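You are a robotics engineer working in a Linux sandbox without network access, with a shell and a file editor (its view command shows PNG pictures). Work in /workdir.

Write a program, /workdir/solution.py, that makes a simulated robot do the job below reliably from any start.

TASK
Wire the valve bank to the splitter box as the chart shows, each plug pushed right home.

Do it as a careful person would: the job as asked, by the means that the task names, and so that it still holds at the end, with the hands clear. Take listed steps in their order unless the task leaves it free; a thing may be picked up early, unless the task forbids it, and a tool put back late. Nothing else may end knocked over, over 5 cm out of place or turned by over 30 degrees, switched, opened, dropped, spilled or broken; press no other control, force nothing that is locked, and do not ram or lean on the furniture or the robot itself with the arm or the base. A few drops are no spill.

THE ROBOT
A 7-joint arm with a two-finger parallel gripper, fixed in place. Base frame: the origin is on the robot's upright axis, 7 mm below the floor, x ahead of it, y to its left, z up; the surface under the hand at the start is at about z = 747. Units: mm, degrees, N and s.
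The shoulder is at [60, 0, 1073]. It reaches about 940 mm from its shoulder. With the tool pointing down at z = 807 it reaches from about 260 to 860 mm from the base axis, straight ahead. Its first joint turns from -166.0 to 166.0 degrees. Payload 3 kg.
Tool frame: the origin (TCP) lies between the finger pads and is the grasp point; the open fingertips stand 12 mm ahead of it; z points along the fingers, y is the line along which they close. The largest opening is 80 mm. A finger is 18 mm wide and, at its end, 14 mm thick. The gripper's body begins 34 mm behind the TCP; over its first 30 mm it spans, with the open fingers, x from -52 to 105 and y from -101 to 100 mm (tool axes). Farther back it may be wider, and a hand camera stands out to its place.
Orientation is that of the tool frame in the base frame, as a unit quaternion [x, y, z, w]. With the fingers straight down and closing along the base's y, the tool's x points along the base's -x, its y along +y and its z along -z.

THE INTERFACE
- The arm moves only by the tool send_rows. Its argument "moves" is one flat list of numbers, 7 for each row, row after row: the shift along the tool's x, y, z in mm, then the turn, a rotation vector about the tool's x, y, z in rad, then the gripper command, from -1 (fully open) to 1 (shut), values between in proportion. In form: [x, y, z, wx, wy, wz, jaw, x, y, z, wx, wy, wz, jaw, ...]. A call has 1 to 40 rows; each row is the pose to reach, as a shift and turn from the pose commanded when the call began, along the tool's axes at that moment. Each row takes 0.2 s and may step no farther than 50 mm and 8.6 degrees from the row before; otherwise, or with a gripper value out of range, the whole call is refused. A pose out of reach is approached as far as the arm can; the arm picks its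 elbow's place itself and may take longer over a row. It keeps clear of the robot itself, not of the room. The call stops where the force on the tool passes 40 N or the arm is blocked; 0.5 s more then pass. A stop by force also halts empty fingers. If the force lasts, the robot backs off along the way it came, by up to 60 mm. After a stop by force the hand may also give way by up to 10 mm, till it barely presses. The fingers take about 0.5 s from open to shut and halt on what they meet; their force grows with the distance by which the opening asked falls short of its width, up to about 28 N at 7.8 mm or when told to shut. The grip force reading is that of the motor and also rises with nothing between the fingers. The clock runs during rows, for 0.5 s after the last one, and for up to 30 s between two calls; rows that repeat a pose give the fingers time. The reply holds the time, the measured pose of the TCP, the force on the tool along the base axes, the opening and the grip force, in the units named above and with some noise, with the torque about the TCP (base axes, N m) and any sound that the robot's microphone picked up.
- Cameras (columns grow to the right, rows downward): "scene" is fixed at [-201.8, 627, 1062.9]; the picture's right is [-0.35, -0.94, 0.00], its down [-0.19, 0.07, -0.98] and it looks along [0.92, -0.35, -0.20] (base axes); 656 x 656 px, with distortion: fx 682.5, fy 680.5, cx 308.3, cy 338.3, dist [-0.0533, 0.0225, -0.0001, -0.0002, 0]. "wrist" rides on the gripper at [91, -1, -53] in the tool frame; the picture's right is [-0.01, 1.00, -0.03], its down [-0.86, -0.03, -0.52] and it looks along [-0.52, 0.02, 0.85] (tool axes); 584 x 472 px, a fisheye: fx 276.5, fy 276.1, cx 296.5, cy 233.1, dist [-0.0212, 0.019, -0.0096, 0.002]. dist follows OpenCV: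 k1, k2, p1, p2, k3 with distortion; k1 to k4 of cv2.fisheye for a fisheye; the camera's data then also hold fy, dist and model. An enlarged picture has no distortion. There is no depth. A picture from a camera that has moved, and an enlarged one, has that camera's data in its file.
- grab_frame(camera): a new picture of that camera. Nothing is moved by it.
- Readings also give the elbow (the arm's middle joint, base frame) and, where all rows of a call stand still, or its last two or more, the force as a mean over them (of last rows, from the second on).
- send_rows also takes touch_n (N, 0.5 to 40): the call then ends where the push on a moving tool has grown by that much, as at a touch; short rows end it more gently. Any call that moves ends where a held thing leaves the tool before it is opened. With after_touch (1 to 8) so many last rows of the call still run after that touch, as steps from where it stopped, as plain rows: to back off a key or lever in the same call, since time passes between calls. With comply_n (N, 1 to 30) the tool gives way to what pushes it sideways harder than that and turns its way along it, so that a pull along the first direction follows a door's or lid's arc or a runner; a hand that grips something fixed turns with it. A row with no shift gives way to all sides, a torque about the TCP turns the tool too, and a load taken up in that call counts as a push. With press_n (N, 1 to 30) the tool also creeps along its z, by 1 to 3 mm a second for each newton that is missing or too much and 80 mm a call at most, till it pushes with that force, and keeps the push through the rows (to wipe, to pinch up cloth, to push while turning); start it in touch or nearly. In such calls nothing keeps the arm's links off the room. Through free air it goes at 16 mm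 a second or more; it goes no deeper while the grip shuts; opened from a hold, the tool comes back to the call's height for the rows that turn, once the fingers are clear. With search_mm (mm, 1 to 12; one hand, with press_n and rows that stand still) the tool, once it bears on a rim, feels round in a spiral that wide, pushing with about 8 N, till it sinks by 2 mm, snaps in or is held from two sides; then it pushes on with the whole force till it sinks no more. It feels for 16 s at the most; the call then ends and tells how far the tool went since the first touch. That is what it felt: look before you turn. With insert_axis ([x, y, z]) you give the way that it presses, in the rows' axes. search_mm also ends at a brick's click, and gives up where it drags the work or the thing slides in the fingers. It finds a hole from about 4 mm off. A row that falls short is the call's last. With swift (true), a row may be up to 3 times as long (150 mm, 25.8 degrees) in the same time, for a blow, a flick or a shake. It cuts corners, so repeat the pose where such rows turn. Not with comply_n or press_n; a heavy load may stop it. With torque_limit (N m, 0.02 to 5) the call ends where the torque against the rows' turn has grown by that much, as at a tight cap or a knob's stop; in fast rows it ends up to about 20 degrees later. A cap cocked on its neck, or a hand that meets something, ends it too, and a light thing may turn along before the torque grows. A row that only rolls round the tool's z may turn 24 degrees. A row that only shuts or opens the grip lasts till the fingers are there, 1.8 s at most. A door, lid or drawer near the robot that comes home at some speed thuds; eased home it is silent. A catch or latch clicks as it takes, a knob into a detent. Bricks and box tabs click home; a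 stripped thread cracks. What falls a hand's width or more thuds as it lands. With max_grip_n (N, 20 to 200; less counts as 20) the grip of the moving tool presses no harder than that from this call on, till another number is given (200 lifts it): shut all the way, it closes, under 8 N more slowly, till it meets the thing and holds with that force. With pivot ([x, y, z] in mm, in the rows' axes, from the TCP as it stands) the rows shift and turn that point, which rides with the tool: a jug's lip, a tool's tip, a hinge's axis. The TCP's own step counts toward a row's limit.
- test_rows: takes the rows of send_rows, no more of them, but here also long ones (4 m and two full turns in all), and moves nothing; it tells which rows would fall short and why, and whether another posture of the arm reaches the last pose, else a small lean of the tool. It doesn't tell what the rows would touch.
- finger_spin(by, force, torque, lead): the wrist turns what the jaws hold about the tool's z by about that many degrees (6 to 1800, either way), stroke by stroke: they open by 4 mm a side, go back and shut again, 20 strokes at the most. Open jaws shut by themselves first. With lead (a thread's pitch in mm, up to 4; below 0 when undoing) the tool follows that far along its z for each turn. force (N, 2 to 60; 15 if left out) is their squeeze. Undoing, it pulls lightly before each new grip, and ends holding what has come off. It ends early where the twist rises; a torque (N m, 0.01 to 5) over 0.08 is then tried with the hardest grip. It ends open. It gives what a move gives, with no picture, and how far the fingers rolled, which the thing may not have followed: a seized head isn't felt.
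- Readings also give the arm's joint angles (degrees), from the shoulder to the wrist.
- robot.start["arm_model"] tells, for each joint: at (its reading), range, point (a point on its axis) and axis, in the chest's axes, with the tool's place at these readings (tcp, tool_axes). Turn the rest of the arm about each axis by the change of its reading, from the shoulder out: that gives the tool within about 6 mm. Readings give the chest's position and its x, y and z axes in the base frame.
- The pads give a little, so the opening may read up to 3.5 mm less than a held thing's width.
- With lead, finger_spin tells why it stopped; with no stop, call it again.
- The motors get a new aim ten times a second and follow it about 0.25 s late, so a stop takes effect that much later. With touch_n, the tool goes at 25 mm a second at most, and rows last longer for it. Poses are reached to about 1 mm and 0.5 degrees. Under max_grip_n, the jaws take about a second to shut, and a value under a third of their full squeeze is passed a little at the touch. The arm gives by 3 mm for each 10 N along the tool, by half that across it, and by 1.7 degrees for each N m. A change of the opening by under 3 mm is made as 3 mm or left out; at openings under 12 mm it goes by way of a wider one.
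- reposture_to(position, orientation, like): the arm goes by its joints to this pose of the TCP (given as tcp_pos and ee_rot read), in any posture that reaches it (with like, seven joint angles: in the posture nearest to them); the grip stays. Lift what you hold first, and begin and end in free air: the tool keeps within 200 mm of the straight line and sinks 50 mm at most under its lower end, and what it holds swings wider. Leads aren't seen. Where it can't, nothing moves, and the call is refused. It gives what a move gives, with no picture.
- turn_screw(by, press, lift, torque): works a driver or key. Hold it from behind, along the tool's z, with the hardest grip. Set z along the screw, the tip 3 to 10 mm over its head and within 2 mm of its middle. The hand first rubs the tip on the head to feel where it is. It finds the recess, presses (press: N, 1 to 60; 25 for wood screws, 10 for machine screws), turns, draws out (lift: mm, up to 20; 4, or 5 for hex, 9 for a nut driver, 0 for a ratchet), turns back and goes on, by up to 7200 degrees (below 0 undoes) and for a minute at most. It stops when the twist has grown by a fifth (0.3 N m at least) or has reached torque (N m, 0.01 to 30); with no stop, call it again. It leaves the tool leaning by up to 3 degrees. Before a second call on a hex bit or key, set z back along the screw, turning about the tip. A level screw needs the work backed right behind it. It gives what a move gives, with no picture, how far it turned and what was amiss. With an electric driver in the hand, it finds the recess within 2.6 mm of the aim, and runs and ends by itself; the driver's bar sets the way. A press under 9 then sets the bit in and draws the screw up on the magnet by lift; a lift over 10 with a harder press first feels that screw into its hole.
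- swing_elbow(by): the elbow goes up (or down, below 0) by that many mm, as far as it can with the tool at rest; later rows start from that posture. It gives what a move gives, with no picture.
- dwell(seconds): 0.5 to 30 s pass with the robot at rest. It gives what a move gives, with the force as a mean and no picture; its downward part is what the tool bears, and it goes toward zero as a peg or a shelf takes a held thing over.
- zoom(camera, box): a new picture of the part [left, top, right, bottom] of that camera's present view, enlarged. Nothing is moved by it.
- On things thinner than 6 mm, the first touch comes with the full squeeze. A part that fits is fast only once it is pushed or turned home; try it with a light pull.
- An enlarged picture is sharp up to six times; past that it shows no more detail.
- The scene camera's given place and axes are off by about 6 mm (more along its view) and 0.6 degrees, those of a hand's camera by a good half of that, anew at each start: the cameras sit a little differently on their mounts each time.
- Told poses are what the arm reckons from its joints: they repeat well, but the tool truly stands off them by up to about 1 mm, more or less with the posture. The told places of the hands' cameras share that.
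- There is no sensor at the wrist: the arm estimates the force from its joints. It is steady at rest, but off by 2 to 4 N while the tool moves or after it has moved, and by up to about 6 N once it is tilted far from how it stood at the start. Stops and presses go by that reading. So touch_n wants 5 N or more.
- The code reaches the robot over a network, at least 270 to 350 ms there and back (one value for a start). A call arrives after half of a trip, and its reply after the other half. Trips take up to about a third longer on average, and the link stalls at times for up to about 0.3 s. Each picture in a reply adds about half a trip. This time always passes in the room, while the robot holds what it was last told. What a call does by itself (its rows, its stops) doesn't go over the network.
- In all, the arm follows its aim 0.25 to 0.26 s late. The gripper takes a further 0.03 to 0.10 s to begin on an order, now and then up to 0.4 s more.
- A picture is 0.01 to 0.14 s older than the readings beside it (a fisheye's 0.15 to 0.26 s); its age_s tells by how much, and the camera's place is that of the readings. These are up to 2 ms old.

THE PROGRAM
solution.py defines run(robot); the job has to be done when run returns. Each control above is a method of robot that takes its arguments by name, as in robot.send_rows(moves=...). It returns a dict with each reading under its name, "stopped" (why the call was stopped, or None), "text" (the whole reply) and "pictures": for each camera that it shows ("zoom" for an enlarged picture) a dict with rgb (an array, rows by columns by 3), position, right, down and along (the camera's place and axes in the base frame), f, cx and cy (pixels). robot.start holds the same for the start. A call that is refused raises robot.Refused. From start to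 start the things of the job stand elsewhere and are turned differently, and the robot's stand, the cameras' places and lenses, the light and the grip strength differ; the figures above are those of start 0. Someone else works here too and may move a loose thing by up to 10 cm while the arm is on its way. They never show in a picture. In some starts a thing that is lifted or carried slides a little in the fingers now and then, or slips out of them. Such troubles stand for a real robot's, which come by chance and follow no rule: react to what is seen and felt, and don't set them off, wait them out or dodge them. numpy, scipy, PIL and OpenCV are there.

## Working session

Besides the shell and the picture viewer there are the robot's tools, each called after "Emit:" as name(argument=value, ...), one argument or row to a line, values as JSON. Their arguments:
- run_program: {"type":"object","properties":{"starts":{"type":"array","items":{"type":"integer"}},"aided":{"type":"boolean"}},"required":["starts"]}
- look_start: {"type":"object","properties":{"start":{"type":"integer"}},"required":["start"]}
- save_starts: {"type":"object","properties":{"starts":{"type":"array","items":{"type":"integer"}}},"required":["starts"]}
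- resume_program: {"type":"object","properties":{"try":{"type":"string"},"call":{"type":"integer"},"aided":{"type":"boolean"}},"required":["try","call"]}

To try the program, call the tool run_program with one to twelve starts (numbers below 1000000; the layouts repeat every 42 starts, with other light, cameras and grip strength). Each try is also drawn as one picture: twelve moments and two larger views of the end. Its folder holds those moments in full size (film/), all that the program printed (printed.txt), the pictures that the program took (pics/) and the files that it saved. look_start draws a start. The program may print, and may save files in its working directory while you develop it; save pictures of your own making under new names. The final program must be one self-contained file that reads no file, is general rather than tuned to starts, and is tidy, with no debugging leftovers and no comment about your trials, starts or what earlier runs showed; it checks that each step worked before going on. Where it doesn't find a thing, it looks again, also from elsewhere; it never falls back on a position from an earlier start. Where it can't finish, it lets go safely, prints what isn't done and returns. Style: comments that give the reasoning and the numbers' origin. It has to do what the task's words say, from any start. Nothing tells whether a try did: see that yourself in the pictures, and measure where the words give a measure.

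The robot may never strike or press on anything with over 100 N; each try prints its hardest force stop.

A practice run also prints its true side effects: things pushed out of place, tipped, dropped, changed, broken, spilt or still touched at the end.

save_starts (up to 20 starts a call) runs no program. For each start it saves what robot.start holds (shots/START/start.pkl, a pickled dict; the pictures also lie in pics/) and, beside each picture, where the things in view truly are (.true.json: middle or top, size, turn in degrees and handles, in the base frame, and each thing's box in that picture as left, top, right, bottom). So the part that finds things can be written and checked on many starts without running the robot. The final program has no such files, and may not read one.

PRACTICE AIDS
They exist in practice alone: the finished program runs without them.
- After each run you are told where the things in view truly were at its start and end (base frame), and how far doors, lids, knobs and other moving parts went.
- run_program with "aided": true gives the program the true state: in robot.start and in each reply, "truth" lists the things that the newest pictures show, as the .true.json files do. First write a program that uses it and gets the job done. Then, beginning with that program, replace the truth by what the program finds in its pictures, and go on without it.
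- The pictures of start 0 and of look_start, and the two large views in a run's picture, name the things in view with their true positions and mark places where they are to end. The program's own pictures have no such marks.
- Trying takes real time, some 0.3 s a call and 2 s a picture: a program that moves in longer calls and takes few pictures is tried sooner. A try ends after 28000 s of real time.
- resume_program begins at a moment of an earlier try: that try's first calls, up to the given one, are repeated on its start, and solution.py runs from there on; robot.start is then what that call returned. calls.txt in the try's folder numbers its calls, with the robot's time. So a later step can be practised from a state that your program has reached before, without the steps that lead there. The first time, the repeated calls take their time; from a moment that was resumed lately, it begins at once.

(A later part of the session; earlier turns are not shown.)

```bash
cd /workdir/dev; wc -l src/*; cat src/a_head.py src/b_arm.py src/c_view.py
```

```text
  109 src/a_head.py
  107 src/b_arm.py
   89 src/c_view.py
  239 src/d_bench.py
  202 src/e_leads.py
  161 src/f_plan.py
  312 src/g_job.py
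 1219 total
"""Wire the valve bank to the splitter box as the chart shows.

The wrist camera finds the eight port labels, calibrates itself on them and reads the chart. Then,
plug by plug, the robot surveys the leads, takes a plug (moving it to a free place first where the
hand can't get a straight grip), sights it against its socket and presses it home.

Frames, all as 4 x 4 poses in mm and with angles in degrees:
  board: origin on top of the board's middle, x from the valves to the splitter, y toward the chart.
  hand:  origin between the fingertips, x away from the camera, z up the fingers.
  plug:  origin in the middle of the coloured body, x toward the tip.
"""
import itertools
from collections import Counter, namedtuple

import cv2
import numpy as np
from numpy.linalg import inv, norm
from scipy import ndimage
from scipy.optimize import least_squares
from scipy.spatial import KDTree
from scipy.spatial.transform import Rotation

COLOURS = ("red", "yellow", "green", "blue")
PORTS = "1234ABCD"

# The parts at nominal size, measured in calibrated pictures. Blocks and plugs share one scale
# factor, which is found from the spacing of the labels.
BLOCK_X, BLOCK_Y = np.repeat([-150.0, 160.0], 4), 40.0     # middle of each port's block; not scaled
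PORT_X = np.outer([60.0, 46.0], np.arange(4) - 1.5).ravel()
LABEL_Y, LABEL_Z, LABEL_SIZE = -25.0, np.repeat([68.6, 72.0], 4), (26.5, 28.8)
SOCKET_Y, SOCKET_Z = -44.8, 49.6
PLUG_TIP, NOSE_LENGTH, PLUG_WIDTH = 32.0, 10.0, 15.0
CABLE_RADIUS = 2.2
BOARD_THICKNESS = 8.0

# The robot, from its description.
SHOULDER = np.array([60.0, 0.0, 1073.0])
TABLE_Z = 747.0             # good to 10 mm: only used to aim the first look
FINGERTIP = 12.0            # ahead of the TCP
WIDE_OPEN = 80.0
# The hand's outline as boxes (low corner, high corner), measured by touch and in pictures.
HAND_BOXES = np.array([[(-20, -101, 46), (20, 101, 62)],        # body, tapering toward the fingers
                       [(-25, -101, 62), (25, 101, 77)],
                       [(-32, -101, 77), (32, 101, 112)],
                       [(20, -22, 58), (52, 22, 112)],          # connector
                       [(-112, -20, 44), (-70, 20, 90)],        # camera
                       [(-70, -12, 70), (-25, 12, 112)],        # its bracket
                       [(-45, -45, 112), (45, 45, 220)]], float)  # wrist
TRAVEL_Z = 95.0             # fingertips at this height pass over the blocks (78 at most)
CARRY_Z = 72.0              # and at this one, with a plug, over the seated plugs (60 at most)
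LET_GO = 25.0               # an opening that frees a plug and spares its neighbours


class Setback(Exception):
    """A step did not work out; the text says how."""


# ---------------------------------------------------------------------------------------- geometry

def pose(position=(0, 0, 0), heading=0.0, pitch=0.0, roll=0.0):
    """The pose whose x axis points to `heading` and rises by `pitch`."""
    result = np.eye(4)
    result[:3, :3] = Rotation.from_euler("ZYX", [heading, -pitch, roll], degrees=True).as_matrix()
    result[:3, 3] = position
    return result


def angles(frame):
    """Heading, pitch and roll of a pose."""
    return Rotation.from_matrix(frame[:3, :3]).as_euler("ZYX", degrees=True) * [1, -1, 1]


def shifted(frame, shift):
    return pose(shift) @ frame


def at_height(frame, z):
    return shifted(frame, (0, 0, z - frame[2, 3]))


def apply(frame, points):
    return np.asarray(points, float) @ frame[:3, :3].T + frame[:3, 3]


def wrap(angle):
    return (angle + 180) % 360 - 180


def grid(*axes):
    """All combinations of the given x, y and z values; a single value adds no dimension."""
    return np.stack(np.meshgrid(*axes, indexing="ij"), -1).squeeze().astype(float)


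def box_distance(points, boxes):
    """Each point's distance from the nearest box, below 0 inside it."""
    beyond = np.maximum(boxes[:, 0] - points[:, None], points[:, None] - boxes[:, 1])
    return (norm(np.maximum(beyond, 0), axis=2) + np.minimum(beyond.max(2), 0)).min(1)


def ray_range(origin, rays, boxes):
    """How far each ray gets before it enters one of the boxes."""
    reach = np.full(rays.shape[:-1], 1e4)
    for low, high in boxes:
        a, b = (low - origin) / (rays + 1e-9), (high - origin) / (rays + 1e-9)
        enter, leave = np.minimum(a, b).max(-1), np.maximum(a, b).min(-1)
        reach = np.where((enter > 0) & (enter < leave), np.minimum(reach, enter), reach)
    return reach


# --------------------------------------------------------------------------------------------- arm

TOOL_IN_HAND = pose((0, 0, FINGERTIP), pitch=180)


class Arm:
    """Moves the hand to poses given in the board frame."""

    def __init__(self, robot):
        self.robot = robot
        self.board = np.eye(4)
        self.opening = WIDE_OPEN
        self.reply = robot.start
        self.sounds = []
        self.commanded = self.measured()

    def measured(self):
        """The hand's pose in the base frame."""
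        tool = pose(self.reply["tcp_pos"])
        tool[:3, :3] = Rotation.from_quat(self.reply["ee_rot"]).as_matrix()
        return tool @ inv(TOOL_IN_HAND)

    @property
    def hand(self):
        return inv(self.board) @ self.measured()

    @property
    def aim(self):
        return inv(self.board) @ self.commanded

    @property
    def force(self):
        return np.asarray(self.reply.get("mean force", self.reply["ft_force"])) @ self.board[:3, :3]

    @property
    def width(self):
        return self.reply["gripper_width"]

    def twist(self, hand):
        """The hand's heading against the arm's own, which joint 7 has to make up; the number
        jumps in the middle of the sector that this joint can't reach."""
        hand = self.board @ hand
        x, y, _ = hand[:3, 3] - SHOULDER
        return wrap(angles(hand)[0] - np.degrees(np.arctan2(y, x)) - 45) + 45

    def stretch(self, hand):
        """Distance from the shoulder to the wrist's centre, which by the arm's model lies 207 mm
        behind the TCP and 88 mm off the tool's axis. The straight arm spans 719 mm."""
        x, y, z = apply(inv(self.board @ hand), SHOULDER)
        return np.hypot(np.hypot(x, y) - 88, z - 207 - FINGERTIP)

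    def reaches(self, hand):
        return self.stretch(hand) < 713 and -108 < self.twist(hand) < 198

    def rows(self, hands):
        """Rows count from the commanded pose, which no reply tells: so it is tracked here."""
        moves = []
        for hand in hands:
            step = inv(self.aim @ TOOL_IN_HAND) @ hand @ TOOL_IN_HAND
            turn = Rotation.from_matrix(step[:3, :3]).as_rotvec()
            moves += [*step[:3, 3], *turn, 1 - 2 * self.opening / WIDE_OPEN]
        return [float(value) for value in moves]

    def send(self, hands, **options):
        """Run through the poses; true if nothing stopped the arm."""
        for first in range(0, len(hands), 25):      # under half a turn in a call
            part = hands[first:first + 25]
            self.reply = self.robot.send_rows(moves=self.rows(part), **options)
            self.sounds.append(str(self.reply.get("heard", "")))
            if self.reply["stopped"]:
                self.commanded = self.measured()
                return False
            self.commanded = self.board @ part[-1]
        return True

    def go(self, *targets, step=40.0, opening=None, **options):
        """Straight lines through the targets, at most `step` mm and 7 degrees a row."""
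        if opening is not None:
            self.opening = opening
        hands = [self.aim]
        for target in targets:
            start = hands[-1]
            shift, turn = target[:3, 3] - start[:3, 3], wrap(angles(target) - angles(start))
            turn[0] += 360 * round((self.twist(target) - self.twist(start) - turn[0]) / 360)
            count = int(max(norm(shift) / step, norm(turn) / 7)) + 1
            hands += [pose(start[:3, 3] + shift * k / count, *(angles(start) + turn * k / count))
                      for k in range(1, count + 1)]
        return self.send(hands[1:] + hands[-1:], **options)

    def steer(self, target, point=(0, 0, 0), **options):
        """A short, exact move: makes up for how far `point` of the hand now lags its command."""
        return self.go(shifted(target, apply(self.aim, point) - apply(self.hand, point)), **options)

    def travel(self, target, opening=None):
        """Bring the empty hand to a pose in free air, by way of the travel height."""
        if self.aim[2, 3] < TRAVEL_Z - 2:
            self.go(at_height(self.aim, TRAVEL_Z), step=25)
        arrived = self.go(target, opening=opening)
        # Unloaded, the hand stands where it was told to, give or take its joints' friction.
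        self.commanded = self.measured()
        return arrived

    def grip(self, opening):
        self.opening = opening
        self.send([self.aim] * 3)


# ---------------------------------------------------------------------------------------- pictures

class View:
    """A picture with its camera's model and pose."""

    def __init__(self, picture):
        self.rgb = np.asarray(picture["rgb"], np.float32)
        self.told = pose(picture["position"])
        axes = np.array([picture["right"], picture["down"], picture["along"]], float).T
        self.told[:3, :3] = Rotation.from_matrix(axes).as_matrix()
        self.camera = self.told
        self.focal = np.array([picture["f"], picture.get("fy", picture["f"])], float)
        self.centre = np.array([picture["cx"], picture["cy"]], float)
        self.fisheye = picture.get("model") == "fisheye"
        k = picture.get("dist", np.zeros(5))
        self.radial = [k[3], k[2], k[1], k[0], 1] if self.fisheye else [k[4], k[1], k[0], 1]

    def place(self, board, mount):
        """Refer the camera to the board frame; `mount` is its error, a shift and a turn."""
        error = pose(mount[:3])
        error[:3, :3] = Rotation.from_rotvec(mount[3:], degrees=True).as_matrix()
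        self.camera = inv(board) @ self.told @ error
        return self

    @property
    def position(self):
        return self.camera[:3, 3]

    def project(self, points):
        local = apply(inv(self.camera), points)
        aside, ahead = np.hypot(local[..., :1], local[..., 1:2]) + 1e-9, local[..., 2:]
        radius = np.arctan2(aside, ahead) if self.fisheye else aside / np.maximum(ahead, 1e-3)
        radius = np.minimum(radius, 1.6)        # far outside the picture the polynomial folds back
        radius = radius * np.polyval(self.radial, radius ** 2)
        return local[..., :2] * (radius / aside) * self.focal + self.centre

    def rays(self, pixels):
        xy = (np.asarray(pixels, float) - self.centre) / self.focal
        radius = distorted = norm(xy, axis=-1, keepdims=True) + 1e-9
        for _ in range(5):
            radius = distorted / np.polyval(self.radial, radius ** 2)
        angle = radius if self.fisheye else np.arctan(radius)
        local = np.concatenate([xy / distorted * np.sin(angle), np.cos(angle)], -1)
        return local @ self.camera[:3, :3].T

    def sample(self, image, points, order=1):
        """The values of a one-channel image where the points show; 0 outside the picture."""
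        pixels = self.project(points)
        return ndimage.map_coordinates(image, [pixels[..., 1], pixels[..., 0]], order=order,
                                       output=np.float32)

    def sample_rgb(self, points):
        return np.stack([self.sample(self.rgb[..., k], points) for k in range(3)], -1)

    @property
    def grey(self):
        return self.rgb.mean(-1)


def colour_masks(rgb):
    """A mask for each lead colour."""
    hue, saturation, value = cv2.split(cv2.cvtColor(rgb / np.float32(255), cv2.COLOR_RGB2HSV))
    hue = (hue + 30) % 360 - 30
    # The beige board has yellow's hue, but a saturation under 0.25; near black, hue is only noise.
    vivid = (saturation > 0.38) & (saturation * value > 0.08)
    spans = ((-25, 22), (30, 70), (90, 170), (200, 255))
    # Mixes of R, G and B that are about 0 on board and table. Blur spreads them evenly, so the true
    # border lies where they have fallen to half.
    mixes = np.float32([(1, -1.07, 0), (0, 1, -1.15), (-1, 1, 0), (-0.9, 0, 1)])
    masks = {}
    for colour, (low, high), mix in zip(COLOURS, spans, mixes):
        strength = rgb @ mix * ((hue > low) & (hue < high))
        strongest = ndimage.maximum_filter(strength * vivid, 5)
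        masks[colour] = (strongest > 15) & (strength > 0.45 * strongest)
    return masks


def colour_codes(masks):
    """The masks as one image: 1 to 4 in the order of COLOURS, 0 for none."""
    return sum((k + 1) * masks[colour] for k, colour in enumerate(COLOURS)).astype(np.uint8)


def peak(profile):
    """Index of the maximum, refined by a parabola through its neighbours."""
    i = int(np.clip(np.argmax(profile), 1, len(profile) - 2))
    a, b, c = profile[i - 1:i + 2]
    return i + np.clip(0.5 * (a - c) / min(a - 2 * b + c, -1e-9), -1, 1)
```

```bash
cd /workdir/dev; cat src/d_bench.py
```

```text
# --------------------------------------------------------------------------------- board and chart

def guess_board(view):
    """A rough board pose from the scene camera: the leads are a strip about 580 mm long in which
    thin lines of all four colours run side by side, some 95 mm in front of the board's middle."""
    spots = []
    for mask in colour_masks(view.rgb).values():
        patches = ndimage.maximum_filter(ndimage.minimum_filter(mask, 11), 15)
        rays = view.rays(np.argwhere(mask & ~patches)[:, ::-1])
        rays = rays[rays[:, 2] < -0.1]
        spots.append(view.position + rays * (TABLE_Z + 5 - view.position[2]) / rays[:, 2:])
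    xs, ys = np.arange(-800, 801, 20), np.arange(300, 901, 20)
    guesses = []
    for yaw in range(-180, 180, 3):
        score = 0
        for points in spots:
            x, y, _ = apply(pose(heading=-yaw), points).T
            cells = (np.histogram2d(x, y, [xs, ys])[0] > 0).astype(float)
            near = sum(ndimage.maximum_filter1d(cells, size, axis=1) for size in (3, 5, 7))
            score = score + np.sqrt(np.abs(ndimage.uniform_filter1d(near, 29, 0, mode="constant")))
        i, j = np.unravel_index(score.argmax(), score.shape)
        origin = (xs[i] + 10, ys[j] + 10 + 95, TABLE_Z)
        guesses.append((score[i, j], pose(heading=yaw) @ pose(origin)))
    return max(guesses, key=lambda guess: guess[0])[1]


def label_places(scale):
    return np.c_[BLOCK_X + PORT_X * scale, np.full(8, BLOCK_Y + LABEL_Y * scale), LABEL_Z * scale]


def label_candidates(view, middle, half_x, half_y):
    """Middles of the bright, printed, label-sized rectangles in a level patch around `middle`.
    The light is unknown, so every grey level is tried as the threshold."""
    plane = middle + grid(np.arange(-half_x, half_x, 0.5), np.arange(-half_y, half_y, 0.5), [0])
    grey = view.sample(view.grey, plane, order=3)
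    hits = []
    for level in range(60, 250, 8):
        bright = (grey > level).astype(np.uint8)
        for outline in cv2.findContours(bright, cv2.RETR_LIST, cv2.CHAIN_APPROX_SIMPLE)[0]:
            (j, i), size, _ = cv2.minAreaRect(outline)
            if min(size) < 40 or max(size) > 74 or cv2.contourArea(outline, oriented=True) > 0:
                continue                        # not 20 to 37 mm across, or a hole
            inner = bright[max(int(i) - 18, 0):int(i) + 18, max(int(j) - 18, 0):int(j) + 18]
            if cv2.contourArea(cv2.convexHull(outline)) > 0.87 * np.prod(size) and inner.mean() < 0.85:
                hits.append(plane[0, 0] + (i / 2, j / 2, 0))
    hits, labels = np.array(hits), []
    while len(hits):
        same = norm(hits - hits[0], axis=1) < 8
        labels.append(np.median(hits[same], 0))
        hits = hits[~same]
    return np.reshape(labels, (-1, 3))


def find_labels(view):
    """The eight labels in the order of PORTS: two evenly spaced fours on one line. Else None."""
    points = label_candidates(view, (0, 0, 72), 420, 200)
    fours = []
    for first, last in itertools.permutations(points, 2):
        pitch = (last - first) / 3
        if 38 < norm(pitch) < 72 and abs(pitch[1]) < 0.7 * pitch[0]:
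            miss = norm(points - np.linspace(first, last, 4)[:, None], axis=2)
            if miss.min(1).max() < 5:
                fours.append((norm(pitch), points[miss.argmin(1)]))
    best, least = None, 6.0
    for (wide, valves), (narrow, splitter) in itertools.permutations(fours, 2):
        labels, line = np.r_[valves, splitter], splitter.mean(0) - valves.mean(0)
        if 0.72 < narrow / wide < 0.85 and 270 < norm(line) < 350 and line[0] > 0:
            crooked = np.abs(np.cross(labels - labels.mean(0), line)[:, 2]).max() / norm(line)
            if crooked < least:
                best, least = labels, crooked
    return best


def label_pixel(view, place, scale):
    """Where the label expected at `place` shows, from its four edges; None if it isn't clear."""
    sight = place - view.position
    if -sight[2] < 0.55 * norm(sight):          # too slanted
        return None
    near = [point for point in label_candidates(view, place, 30, 30) if norm(point - place) < 10]
    if not near:
        return None
    middle, offsets, grey = near[0], np.arange(-3, 3.01, 0.1), view.grey
    for axis, size in enumerate(LABEL_SIZE):
        strip = grid(size * scale / 2 + offsets, np.arange(-11, 11.1, 0.5), [0])
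        edges = []
        for heading in (90 * axis, 90 * axis + 180):
            profile = view.sample(grey, apply(pose(middle, heading), strip)).mean(1)
            fall = -ndimage.gaussian_filter1d(profile, 5, order=1, mode="nearest")
            edges.append(offsets[0] + 0.1 * peak(fall))
        if abs(sum(edges)) > 2.5:
            return None
        middle[axis] += (edges[0] - edges[1]) / 2
    return view.project(middle)


def chart_votes(view):
    """Below the chart's rows of terminals, 1234 and ABCD, eight coloured lines run down, one from
    each. Every scan line that crosses two full sets of colours gives a vote for their order."""
    plane = apply(pose((0, 280, 120), roll=-30), grid(np.arange(-380, 380), [0], np.arange(-120, 230)))
    codes = colour_codes(colour_masks(view.sample_rgb(plane)))
    votes = Counter()
    for slant in range(-15, 16, 3):
        for line in ndimage.rotate(codes, slant, order=0).T:
            runs = [COLOURS[code - 1] for code, run in itertools.groupby(line.tolist())
                    if code and 2 <= len(list(run)) <= 25]
            if len(runs) == 8 and set(runs[:4]) == set(runs[4:]) == set(COLOURS):
                votes[tuple(runs)] += 1
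    return votes


class Bench:
    """What stays put: the board, its blocks and sockets, and the wrist camera's calibration."""

    # Hand poses (position, heading, pitch) that see the labels from many sides. Turning the hand
    # tells the camera's offset from the board's place; leaning it does the same for their heights.
    LOOKS = (((-100, -60, 158), 30, 0), ((-150, -20, 158), 90, 0), ((-200, -50, 135), 165, -25),
             ((-290, -100, 118), 180, 0), ((110, -60, 158), 150, 0), ((160, -70, 190), 90, 20),
             ((210, -60, 138), 20, 0), ((140, -30, 140), 60, -10))

    def __init__(self, robot, arm):
        self.robot, self.arm = robot, arm
        self.mount, self.scale = np.zeros(6), 1.0
        self.gains = {"wrist": 1.0, "zoom": 1.0}
        self.calibrate(*self.find_board())
        s = self.scale
        self.face = BLOCK_Y + SOCKET_Y * s
        self.sockets = [np.array([x, self.face, SOCKET_Z * s]) for x in BLOCK_X + PORT_X * s]
        # Half length, setback from the sockets' face, foot and top of: the valves' base, coils and
        # bodies, the splitter's base and its box.
        parts = zip(BLOCK_X[[0, 0, 0, 4, 4]], ((125, 9, 0, 31), (109, 0, 30, 69), (114, 36, 30, 75),
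                                               (100, 0, 0, 21), (92, 0, 20, 72)))
        self.blocks = np.array([[(x - half * s, self.face + back * s, foot * s),
                                 (x + half * s, self.face + 88 * s, top * s)]
                                for x, (half, back, foot, top) in parts])
        lattices = [grid(*(np.linspace(a, b, int((b - a) / 7) + 2) for a, b in box.T)) for box in self.blocks]
        self.block_points = np.concatenate([face.reshape(-1, 3) for points in lattices
                                            for face in (points[[0, -1]], points[:, 0], points[:, :, -1])])
        self.seated = {}        # by port: the pose of the plug in it

    def seat(self, port):
        """The pose of a plug that is home: its nose in the socket, its collar on the face."""
        return pose(self.sockets[port], 90) @ pose(((NOSE_LENGTH - PLUG_TIP) * self.scale, 0, 0))

    def view(self, reply, camera):
        view = View(reply["pictures"][camera]).place(self.arm.board, self.mount)
        view.rgb = view.rgb * np.float32(self.gains[camera])
        return view

    def look(self):
        view = self.view(self.robot.grab_frame(camera="wrist"), "wrist")
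        self.last_view, self.last_hand = view, self.arm.measured()
        return view

    def zoom(self, point, half):
        """An enlarged picture of the square that reaches `half` pixels around the point."""
        before = self.last_view.place(self.arm.board, self.mount)
        moved = inv(self.arm.board) @ self.last_hand @ inv(self.arm.hand)
        limit = np.array(before.rgb.shape[1::-1]) - half
        x, y = (int(value) for value in np.clip(before.project(apply(moved, point)), half, limit))
        box = [x - half, y - half, x + half, y + half]
        return self.view(self.robot.zoom(camera="wrist", box=box), "zoom")

    def find_board(self):
        """Look where the scene camera shows the leads, and failing that all along the table."""
        first = guess_board(View(self.robot.start["pictures"]["scene"]))
        guesses = [first @ pose(shift) for shift in ((0, 0, 0), (60, 30, -30), (-60, 30, -30))]
        guesses += [pose(SHOULDER * (1, 0, 0), azimuth - 90) @ pose((0, 670, TABLE_Z))
                    for azimuth in range(90, -91, -15)]
        for self.arm.board in guesses:
            self.arm.travel(pose((0, -100, 238), 90))
            view = self.look()
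            labels = find_labels(view)
            if labels is not None:
                return view, labels
        raise Setback("the valve bank and the splitter box were not found")

    def calibrate(self, overview, labels):
        """Fit the board's pose, the parts' scale and the camera's mount to sightings of the labels."""
        sightings = [(overview, port, overview.project(label)) for port, label in enumerate(labels)]
        line = labels[4:].mean(0) - labels[:4].mean(0)
        self.arm.board = (self.arm.board @ pose(labels.mean(0), np.degrees(np.arctan2(line[1], line[0])))
                          @ pose(-label_places(1.0).mean(0)))
        self.adjust(sightings)
        for position, heading, pitch in self.LOOKS:
            self.arm.travel(self.within_reach(pose(position, heading, pitch)))
            view = self.look()
            for port, place in enumerate(label_places(self.scale)):
                pixel = label_pixel(view, place, self.scale)
                if pixel is not None:
                    sightings.append((view, port, pixel))
            misses = self.adjust(sightings)
        if np.sum(misses < 1.0) < 20:
            raise Setback("the labels were not seen well enough to measure the board")
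        self.balance("wrist", [sighting[:2] for sighting in sightings])
        close = self.zoom(label_places(self.scale)[4:].mean(0), 150)
        self.balance("zoom", [(close, port) for port in range(4, 8)])

    def adjust(self, sightings):
        """Bundle adjustment; returns by how many pixels it misses each sighting."""
        def residuals(x):
            self.arm.board, self.scale, self.mount = pose(x[:3], x[3]), x[4], x[5:]
            for view in {sighting[0] for sighting in sightings}:
                view.place(self.arm.board, self.mount)
            places = label_places(self.scale)
            misses = [view.project(places[port]) - pixel for view, port, pixel in sightings]
            # Edges are good to half a pixel; the mount is said to be good to 3 mm and 0.35 degrees.
            return np.r_[np.ravel(misses) / 0.5, self.mount[:3] / 3, self.mount[3:] / 0.35]

        start = np.r_[self.arm.board[:3, 3], angles(self.arm.board)[0], self.scale, self.mount]
        best = least_squares(residuals, start, loss="soft_l1", x_scale="jac").x
        return norm(residuals(best)[:-6].reshape(-1, 2), axis=1) * 0.5

    def balance(self, camera, labels):
        """White balance on the black-on-white labels, leaving out pixels that are clipped."""
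        patch = grid(np.arange(-11, 11, 0.5), np.arange(-12, 12, 0.5), [0])
        rgb = np.concatenate([view.sample_rgb(label_places(self.scale)[port] + patch).reshape(-1, 3)
                              for view, port in labels])
        rgb = rgb[(rgb.max(1) < 240) & (rgb.min(1) > 70)]
        if len(rgb) > 50:
            self.gains[camera] = np.median(rgb.mean(1, keepdims=True) / rgb, 0)

    def within_reach(self, hand):
        """A viewpoint drawn toward the robot as far as the arm needs."""
        toward = (apply(inv(self.arm.board), SHOULDER) - hand[:3, 3]) * (1, 1, 0)
        return shifted(hand, toward / norm(toward) * max(self.arm.stretch(hand) - 695, 0))

    def read_chart(self):
        """The colour that the chart shows for each of PORTS."""
        votes = Counter()
        for x, y, pitch in ((0, -80, 38), (-90, -60, 42), (90, -60, 42), (0, -160, 45), (0, 0, 35)):
            self.arm.travel(pose((x, y, 240), 90, pitch))
            votes += chart_votes(self.look())
            votes += chart_votes(self.zoom((0, 280, 140), 190))
            for order, count in votes.most_common(1):
                if count >= 8 and count > 0.8 * sum(votes.values()):
                    return order
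        raise Setback("the chart could not be read")
```

```bash
cd /workdir/dev; cat src/e_leads.py src/f_plan.py
```

```text
# ----------------------------------------------------------------------------------- finding plugs

def rings(*sections):
    """Corners of octagons round the plug's axis, each given as (x, half width across the flats)."""
    turn = np.radians(np.arange(22.5, 360, 45))
    return np.concatenate([np.c_[np.full(8, x), np.cos(turn), np.sin(turn)] * (1, r, r)
                           for x, half in sections for r in [half / np.cos(turn[0])]])


PLUG_PARTS = {"cable": rings((-32, 2.8), (-20.7, 2.8)),
              "boot": rings((-20.7, 2.9), (-10.5, 4.4)),
              "body": rings((-10.5, 5.8), (-9.2, 7.5), (10.5, 7.5)),
              "collar": rings((10.8, 7.5), (22, 7.5)),
              "nose": rings((22, 4.1), (31, 4.1), (PLUG_TIP, 3.2))}
Plug = namedtuple("Plug", "colour pose")


def plug_outline(view, frame, scale):
    """Points on the plug, in its own frame, that the view shows on the border of its coloured
    part, and those on the border of its black nose."""
    corners = {name: points * scale for name, points in PLUG_PARTS.items()}
    hulls, depth = {}, {}
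    for name, points in corners.items():
        pixels = view.project(apply(frame, points)).astype(np.float32)
        order = cv2.convexHull(pixels, returnPoints=False).ravel()
        hulls[name], corners[name] = pixels[order], points[order]
        depth[name] = norm(apply(frame, points.mean(0)) - view.position)

    def border(name, covers):
        loop = corners[name]
        points = np.concatenate([np.linspace(a, b, int(norm(b - a) / 1.5) + 1, endpoint=False)
                                 for a, b in zip(loop, np.roll(loop, -1, 0))])
        pixels = view.project(apply(frame, points)).tolist()
        return points[[all(cv2.pointPolygonTest(hulls[cover], pixel, False) < 0 for cover in covers)
                       for pixel in pixels]]

    def collar_before(name):
        return ["collar"] if depth["collar"] < depth[name] else []

    return (np.r_[border("body", ["boot", "cable"] + collar_before("body")), border("boot", ["body", "cable"])],
            border("nose", collar_before("nose")))


class Sight:
    """A view sorted into the leads' colours and black, with the distances to their borders."""

    def __init__(self, view):
        self.view = view
        self.masks = colour_masks(view.rgb)
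        value = view.rgb.max(-1)
        self.masks["black"] = (value < 0.45 * np.percentile(value, 70)) & ~np.any(list(self.masks.values()), 0)
        self.borders = {}

    def border(self, colour):
        """By how many pixels each pixel lies outside the colour's area; below 0 inside it."""
        if colour not in self.borders:
            mask = self.masks[colour].astype(np.uint8)
            inner, outer = (cv2.distanceTransform(m, cv2.DIST_L2, 5) for m in (mask, 1 - mask))
            self.borders[colour] = ndimage.gaussian_filter(np.clip(outer - inner, -99, 99) + mask - 0.5, 0.7)
        return self.borders[colour]

    def outside(self, colour, points):
        """The same for points in space, in mm."""
        # Sampling gives 0 beyond the picture, which the offset turns into "far outside".
        pixels = self.view.sample(self.border(colour) - 99, points) + 99
        return pixels * norm(points - self.view.position, axis=-1) / self.view.focal[0]


def fit_plug(sights, colour, guess, scale, leeway=(5, 5, 5, 20, 10), nose=True):
    """Slide the plug's model from `guess` till its outline lies on the borders in the pictures.
    `leeway` says how far x, y, z, heading and pitch are likely to be off. Returns the pose, and the
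    share of the coloured outline that then fits."""
    frame, x = guess, np.zeros(5)
    for tolerance in (4.0, 1.5, 0.7, 0.4):
        outlines = [(sight, kind, points) for sight in sights
                    for kind, points in zip((colour, "black")[:1 + nose], plug_outline(sight.view, frame, scale))]

        def misses(x):
            trial = guess @ pose(x[:3], *x[3:])
            return [sight.outside(kind, apply(trial, points)) for sight, kind, points in outlines]

        def residuals(x):
            miss = np.concatenate(misses(x))
            # The cost of a miss levels off, so that a lead lying across the plug does no harm.
            return np.r_[miss / np.hypot(miss, tolerance), x / leeway * 0.4 / tolerance]

        # Differences of 0.02 mm or degrees: finer ones drown in the pictures' single precision.
        def slopes(x):
            return np.transpose([residuals(x + step) - residuals(x - step) for step in np.eye(5) / 100]) * 50

        x = least_squares(residuals, x, slopes, x_scale=leeway, max_nfev=12).x
        frame = guess @ pose(x[:3], *x[3:])
    coloured = [miss for miss, outline in zip(misses(x), outlines) if outline[1] == colour]
    return frame, np.mean(np.abs(np.concatenate(coloured)) < 1.2)


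def point_plug(sights, colour, middle, scale):
    """The likeliest pose of a plug whose body is near `middle`: colour on the body and the boot,
    none beside them or on the collar, black on the nose."""
    on = np.r_[grid([-7, 0, 7], [-5, 0, 5], [0]).reshape(-1, 3), grid([-24, -20, -16, -13], [0], [0])]
    off = np.r_[grid([-7, 0, 7], [-11, 11], [0]), grid([-19, -16], [-8, 8], [0]),
                grid([17, 20], [-3, 3], [0])].reshape(-1, 3)
    frames = np.array([pose(middle, heading, pitch) @ pose((along, 0, 0)) for heading in range(0, 360, 8)
                       for pitch in (0, -20, 20, -40, -60) for along in (0, 3)])
    score = -0.5 * np.abs(frames[:, 2, 0])      # level is likeliest
    for kind, points, sign in ((colour, on, -2), (colour, off, 2), ("black", grid([27, 30], [0], [0]), -1)):
        placed = np.einsum("fij,pj->fpi", frames[:, :3, :3], points * scale) + frames[:, None, :3, 3]
        score += sign * np.mean([np.clip(sight.outside(kind, placed), -1.5, 1.5) for sight in sights], (0, 2))
    return frames[score.argmax()]


class Survey:
    """The leads around one spot of the board, from three pictures.

    A 2 mm cell of space holds a lead if all pictures that see it show that lead's colour there.
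    Where such cells make a thick lump, there is a plug."""

    def __init__(self, bench, x, y=-90.0):
        self.bench, self.spot, self.sights, self.ranges = bench, (x, y), [], []
        # The camera trails the fingers by 91 mm, so these three stand round the spot.
        for dx, dy in ((-65, 65), (0, -50), (65, 65)):
            bench.arm.travel(bench.within_reach(pose((x + dx, y + dy, 130), 90)), WIDE_OPEN)
            self.sights.append(Sight(bench.look()))
            self.ranges.append(self.free_range(self.sights[-1].view))
        cells = grid(x + np.arange(-170, 170, 2), np.arange(y - 130, min(y + 190, 130), 2), np.arange(-12, 72, 2))
        self.plugs, self.cables = [], {}
        for colour, filled in self.carve(cells).items():
            plugs = self.find_plugs(colour, cells, filled)
            self.plugs += plugs
            self.cables[colour] = self.cable_points(colour, plugs)

    def free_range(self, view):
        """For each pixel, how far it sees before a block or a finger is in the way."""
        height, width = view.rgb.shape[:2]
        rays = view.rays(grid(np.arange(height // 2), np.arange(width // 2))[..., ::-1] * 2 + 0.5)
        in_hand = inv(self.bench.arm.hand)
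        hand = np.r_[HAND_BOXES[:3], finger_boxes(WIDE_OPEN)]
        reach = np.minimum(ray_range(view.position, rays, self.bench.blocks),
                           ray_range(apply(in_hand, view.position), rays @ in_hand[:3, :3].T, hand))
        reach[rays @ view.camera[:3, 2] < np.cos(np.radians(60))] = 0      # the lens's dark rim
        return cv2.resize(reach, (width, height), interpolation=cv2.INTER_NEAREST)

    def seen(self, points):
        return [sight.view.sample(reach, points, order=0) > norm(points - sight.view.position, axis=-1)
                for sight, reach in zip(self.sights, self.ranges)]

    def carve(self, cells):
        seen = np.array(self.seen(cells))
        codes = seen * np.array([sight.view.sample(colour_codes(sight.masks), cells, order=0)
                                 for sight in self.sights], np.uint8)
        solid = ~np.any(seen & (codes == 0), 0)
        # In one picture another lead may be in front.
        return {colour: solid & (np.sum(codes == k + 1, 0) >= 2) for k, colour in enumerate(COLOURS)}

    def find_plugs(self, colour, cells, filled):
        # A plug's body fills a 14 mm cube, a cable less than a third of it.
        density = ndimage.uniform_filter(filled.astype(np.float32), 7, mode="constant")
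        plugs, scale = [], self.bench.scale
        lumps, density = cells[density > 0.42], density[density > 0.42]
        while len(lumps):
            same = norm(lumps - lumps[density.argmax()], axis=1) < 18
            middle = np.average(lumps[same], 0, density[same] ** 6)
            sights = [sight for sight, sees in zip(self.sights, self.seen(middle[None])) if sees]
            if len(sights) >= 2:
                frame, share = fit_plug(sights, colour, point_plug(sights, colour, middle, scale), scale)
                if share > 0.55 and all(norm((frame - plug.pose)[:3, 3]) > 12 for plug in plugs):
                    plugs.append(Plug(colour, pose(frame[:3, 3], *angles(frame)[:2])))
                    same |= norm((lumps - frame[:3, 3]) * (1, 1, 0.5), axis=1) < 22
            lumps, density = lumps[~same], density[~same]
        return plugs

    def cable_points(self, colour, plugs):
        """Points along the cable's core. Each pixel of its middle line is followed down to the
        height at which the other pictures show that line too, in doubt the lowest."""
        heights, points = np.arange(-8.0, 72), []
        for sight in self.sights:
            border = sight.border(colour)
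            core = (border < -1) & (border < ndimage.minimum_filter(border, 3) + 0.25)
            rays, eye = sight.view.rays(np.argwhere(core)[::2, ::-1]), sight.view.position
            rays = rays[rays[:, 2] < -0.6, None]
            trials = eye + rays * (heights[:, None] - eye[2]) / rays[..., 2:]
            seen = np.array(self.seen(trials))
            outside = seen * np.array([other.outside(colour, trials) for other in self.sights])
            cost = np.maximum(outside, -1.5).sum(0) + 0.02 * np.abs(heights - CABLE_RADIUS)
            cost[(outside.max(0) > 0) | (seen.sum(0) < np.where(heights < 10, 2, 3))] = np.inf
            points.append(trials[np.arange(len(trials)), cost.argmin(1)][np.isfinite(cost.min(1))])
        points = np.concatenate(points)
        for plug in plugs:
            body = np.array([[(-21, -12, -25), (22, 12, 25)]])
            points = points[box_distance(apply(inv(plug.pose), points), body) > 0]
        # Chance matches stand alone.
        return points[KDTree(points).query_ball_point(points, 4.0, return_length=True) >= 6]


def finger_boxes(opening):
    """Each finger is 14 mm thick over its last 16 mm and flares outward above that."""
    y = opening / 2
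    left = np.array([[(-9.5, y, 0), (9.5, y + 14, 16)], [(-10, y, 16), (10, y + 20, 30)],
                     [(-11, y, 30), (11, y + 27, 46)]])
    return np.r_[left, np.sort(left * (1, -1, 1), 1)]


# ---------------------------------------------------------------------------------- planning grips

# `kind` is "straight" for a grip to plug in with, "pinch" for one that only serves to move the
# plug, "rake" for shut fingers set down behind it.
Grip = namedtuple("Grip", "cost kind hand opening")


def plug_points(frame, scale):
    """Points all over a plug's surface."""
    sections = [(x, np.interp(x, (-21, -10.6, -10.5, 22, 22.1), (3, 4.4, 7.5, 7.5, 4.2)))
                for x in np.arange(-20.5, PLUG_TIP + 0.1, 2.5)]
    return apply(frame, rings(*sections) * scale)


def floor_height(points):
    """The board is 800 x 320 mm; 3 mm are added for the doubt about its edge."""
    return np.where((np.abs(points[..., :2]) < (403, 163)).all(-1), 0.0, -BOARD_THICKNESS)


def clearance(hand, boxes, points):
    return box_distance(apply(inv(hand), points), boxes).min(initial=99.0)


class Planner:
    """Ways to take hold of one plug among the blocks and the other leads."""

    def __init__(self, survey, plug, port, failed):
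        self.bench, self.arm, self.scale = survey.bench, survey.bench.arm, survey.bench.scale
        self.plug, self.port, self.failed = plug, port, failed
        self.middle = plug.pose[:3, 3]
        nothing = [np.empty((0, 3))]
        self.fixed = np.concatenate([self.bench.block_points] + [plug_points(seat, self.scale)
                                                                 for seat in self.bench.seated.values()])
        self.plugs = np.concatenate(nothing + [plug_points(other.pose, self.scale)
                                               for other in survey.plugs if other is not plug])
        self.cables = np.concatenate([survey.cables[colour] for colour in COLOURS if colour != plug.colour])
        self.own_cable = survey.cables[plug.colour]
        self.own = np.r_[plug_points(plug.pose, self.scale), self.own_cable]

    def has_room(self, hand, opening):
        """Whether the arm reaches the pose, 2.5 mm clear of all that is fixed."""
        corners = apply(hand, np.concatenate([grid(*box.T).reshape(-1, 3) for box in HAND_BOXES]))
        near = self.fixed[norm(self.fixed - hand[:3, 3], axis=1) < 160]
        return (self.arm.reaches(hand) and corners[:, 2].min() > 5
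                and clearance(hand, np.r_[HAND_BOXES, finger_boxes(opening)], near) > 2.5)

    def crowding(self, hand, opening):
        """A cost for the other leads in the hand's way, and for grips that failed before."""
        fingers = finger_boxes(opening)[:3]
        fingers[:, 0, 1] = -fingers[:, 1, 1]        # with the space that they sweep in closing
        plug_gap = clearance(hand, np.r_[fingers, HAND_BOXES], self.plugs)
        near = self.cables[norm(self.cables - hand[:3, 3], axis=1) < 70]
        cable_gap = clearance(hand, fingers, near) - CABLE_RADIUS
        # The hand's body may bend an arching cable down a little.
        bend = CABLE_RADIUS - clearance(hand, HAND_BOXES, self.cables[::4])
        repeats = sum(norm((hand - old)[:3, 3]) < 7 and norm((hand - old)[:3, 0]) < 0.3 for old in self.failed)
        return (3 * max(1.5 - plug_gap, 0) ** 2 + 1.5 * max(0.5 - cable_gap, 0) ** 2 + 0.3 * max(bend, 0)
                + 12 * repeats)

    def best(self, grips):
        """The cheapest of the grips that the hand can make, with its full cost; else None."""
        best, limit = None, 60
        for grip in sorted(grips, key=lambda grip: grip.cost):
            if grip.cost >= limit:
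                break
            cost = grip.cost + self.crowding(grip.hand, grip.opening)
            if cost < limit and self.has_room(grip.hand, grip.opening):
                best, limit = grip._replace(cost=cost), cost
        return best

    @staticmethod
    def hand_at(point, heading, pitch, depth):
        """The hand with its fingertips `depth` beyond the point, or as low as the floor allows."""
        hand = pose(point, heading, pitch) @ pose((0, 0, -depth))
        tips = apply(hand, grid([-9.5, 9.5], [-28, 28], [0]))
        return shifted(hand, (0, 0, max((floor_height(tips) + 0.8 - tips[..., 2]).max(), 0)))

    def straight(self):
        """Grips on the body with the tip pointing away from the camera. Leaning a little toward
        the tip gives the camera the best view of it; a shallow grip stays above flat cables."""
        heading, pitch, _ = angles(self.plug.pose)
        for along, lean, depth in itertools.product((0, -4, 4, 8), range(-20, 21, 5), (6, 3.5)):
            hand = self.hand_at(apply(self.plug.pose, (along, 0, 0)), heading, pitch + lean, depth)
            if self.has_room(self.bench.seat(self.port) @ inv(self.plug.pose) @ hand, LET_GO):
                cost = 0.15 * abs(along) + 0.08 * abs(lean + 5) + 0.8 * (6 - depth)
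                yield Grip(cost, "straight", hand, PLUG_WIDTH * self.scale + 9)
                yield Grip(cost + 1.5, "straight", hand, PLUG_WIDTH * self.scale + 4.5)

    def pinches(self):
        """Grips anywhere from the nose to the start of the cable, also askew or from the front."""
        heading = angles(self.plug.pose)[0]
        spots = [(cost, apply(self.plug.pose, (along * self.scale, 0, 0)), heading)
                 for cost, along in ((0, 0), (1, -10), (1, 12), (2, 22), (2, -22), (4, 32))]
        last, distance = spots[4][1], norm(self.own_cable - self.middle, axis=1)
        for back in (35, 48, 61):
            ring = self.own_cable[(np.abs(distance - back) < 3) & (norm(self.own_cable - last, axis=1) < 22)]
            if len(ring):
                x, y, _ = last - ring.mean(0)
                last = ring.mean(0)
                spots.append((back / 8, last, np.degrees(np.arctan2(y, x))))
        for (cost, point, heading), skew, flip, pitch, depth in itertools.product(
                spots, range(-40, 41, 20), (0, 180), range(-45, 16, 15), (6, 2.5)):
            hand = self.hand_at(point, heading + skew + flip, pitch, depth)
            x, y, _ = np.abs(apply(inv(hand), self.own)).T
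            opening = max(2 * y[(x < 10) & (y < 25)].max(initial=0) + 5, 12.5)
            cost += 12 + 0.005 * skew ** 2 + flip / 90 + 0.06 * abs(pitch) + 0.6 * (6 - depth)
            yield Grip(cost, "pinch", hand, opening)

    def rakes(self):
        """Places for the shut fingertips behind the plug. Leaning far out over the front, the hand
        gets them right up to a block's foot."""
        for along, behind, height, heading, pitch in itertools.product(
                (8, -18, 25), (21, 16, 11, 6), (1, 6, 11), range(0, 360, 15), (-48, -35, -20, 0, 15)):
            point = apply(self.plug.pose, (along, 0, 0)) + (0, behind, 0)
            hand = shifted(self.hand_at(point, heading, pitch, 7), (0, 0, height))
            if -108 < self.arm.twist(hand) < 198:
                overlap = max(-clearance(hand, finger_boxes(0), self.own[:176]), 0)
                cost = 28 + 0.1 * abs(along - 8) + 0.5 * height + 0.04 * abs(pitch) + 3 * overlap
                yield Grip(cost, "rake", hand, 0.0)

    def grip(self, plug_in=True):
        """The best grip of any kind; with `plug_in` off, the best that only moves the plug."""
        found = []
        for grips, enough in ((self.straight, 13), (self.pinches, 30), (self.rakes, 0))[not plug_in:]:
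            found += filter(None, [self.best(grips())])
            if any(grip.cost < enough for grip in found):
                break
        return min(found, key=lambda grip: grip.cost, default=None)

    def burden(self):
        """0 to 1: how near the plug another lead lies on top of this one."""
        if not len(self.cables):
            return 0.0
        gap, nearest = KDTree(self.own[:, :2]).query(self.cables[:, :2])
        above = self.cables[(gap < 7) & (np.abs(self.cables[:, 2] - self.own[nearest, 2] - 8) < 5.5)]
        distance = np.sort(norm(above - self.middle, axis=1))
        return max(1 - distance[3] / 130, 0) if len(distance) > 3 else 0.0

    def free_place(self, hand):
        """Where the hand, now holding the lead, should go to lay the plug down in the open."""
        side, held = np.sign(BLOCK_X[self.port]), inv(self.plug.pose) @ hand
        others = KDTree(np.r_[self.plugs, self.cables, self.fixed][:, :2])
        places = []
        for x, y, turn in itertools.product(range(60, 341, 20), range(-220, -50, 15), range(-15, 61, 15)):
            place = pose((side * x, y, PLUG_WIDTH * self.scale / 2 + 1), 90 - side * (90 - turn))
            room = others.query(apply(place, grid([-15, 0, 15, 30], [0], [0]))[:, :2])[0].min()
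            on_edge = abs(y + 163) < 16
            # Drawing the plug outward would drag the lead's other end along.
            cost = (0.04 * norm(place[:3, 3] - self.middle) + 0.06 * max(x - side * self.middle[0], 0)
                    + 0.03 * abs(wrap(angles(place)[0] - angles(self.plug.pose)[0])) + 8 * on_edge - min(room, 32))
            if norm(place[:3, 3] - self.middle) > 20:
                places.append((cost, place))
        for _, place in sorted(places, key=lambda item: item[0]):
            target = place @ held
            target = self.hand_at(target[:3, 3], *angles(target)[:2], 0)
            if self.has_room(target, 30) and all(self.has_room(place @ pose((-6, 0, -6), turn), 30)
                                                 for turn in (-12, 12)):
                return target
        return None
```

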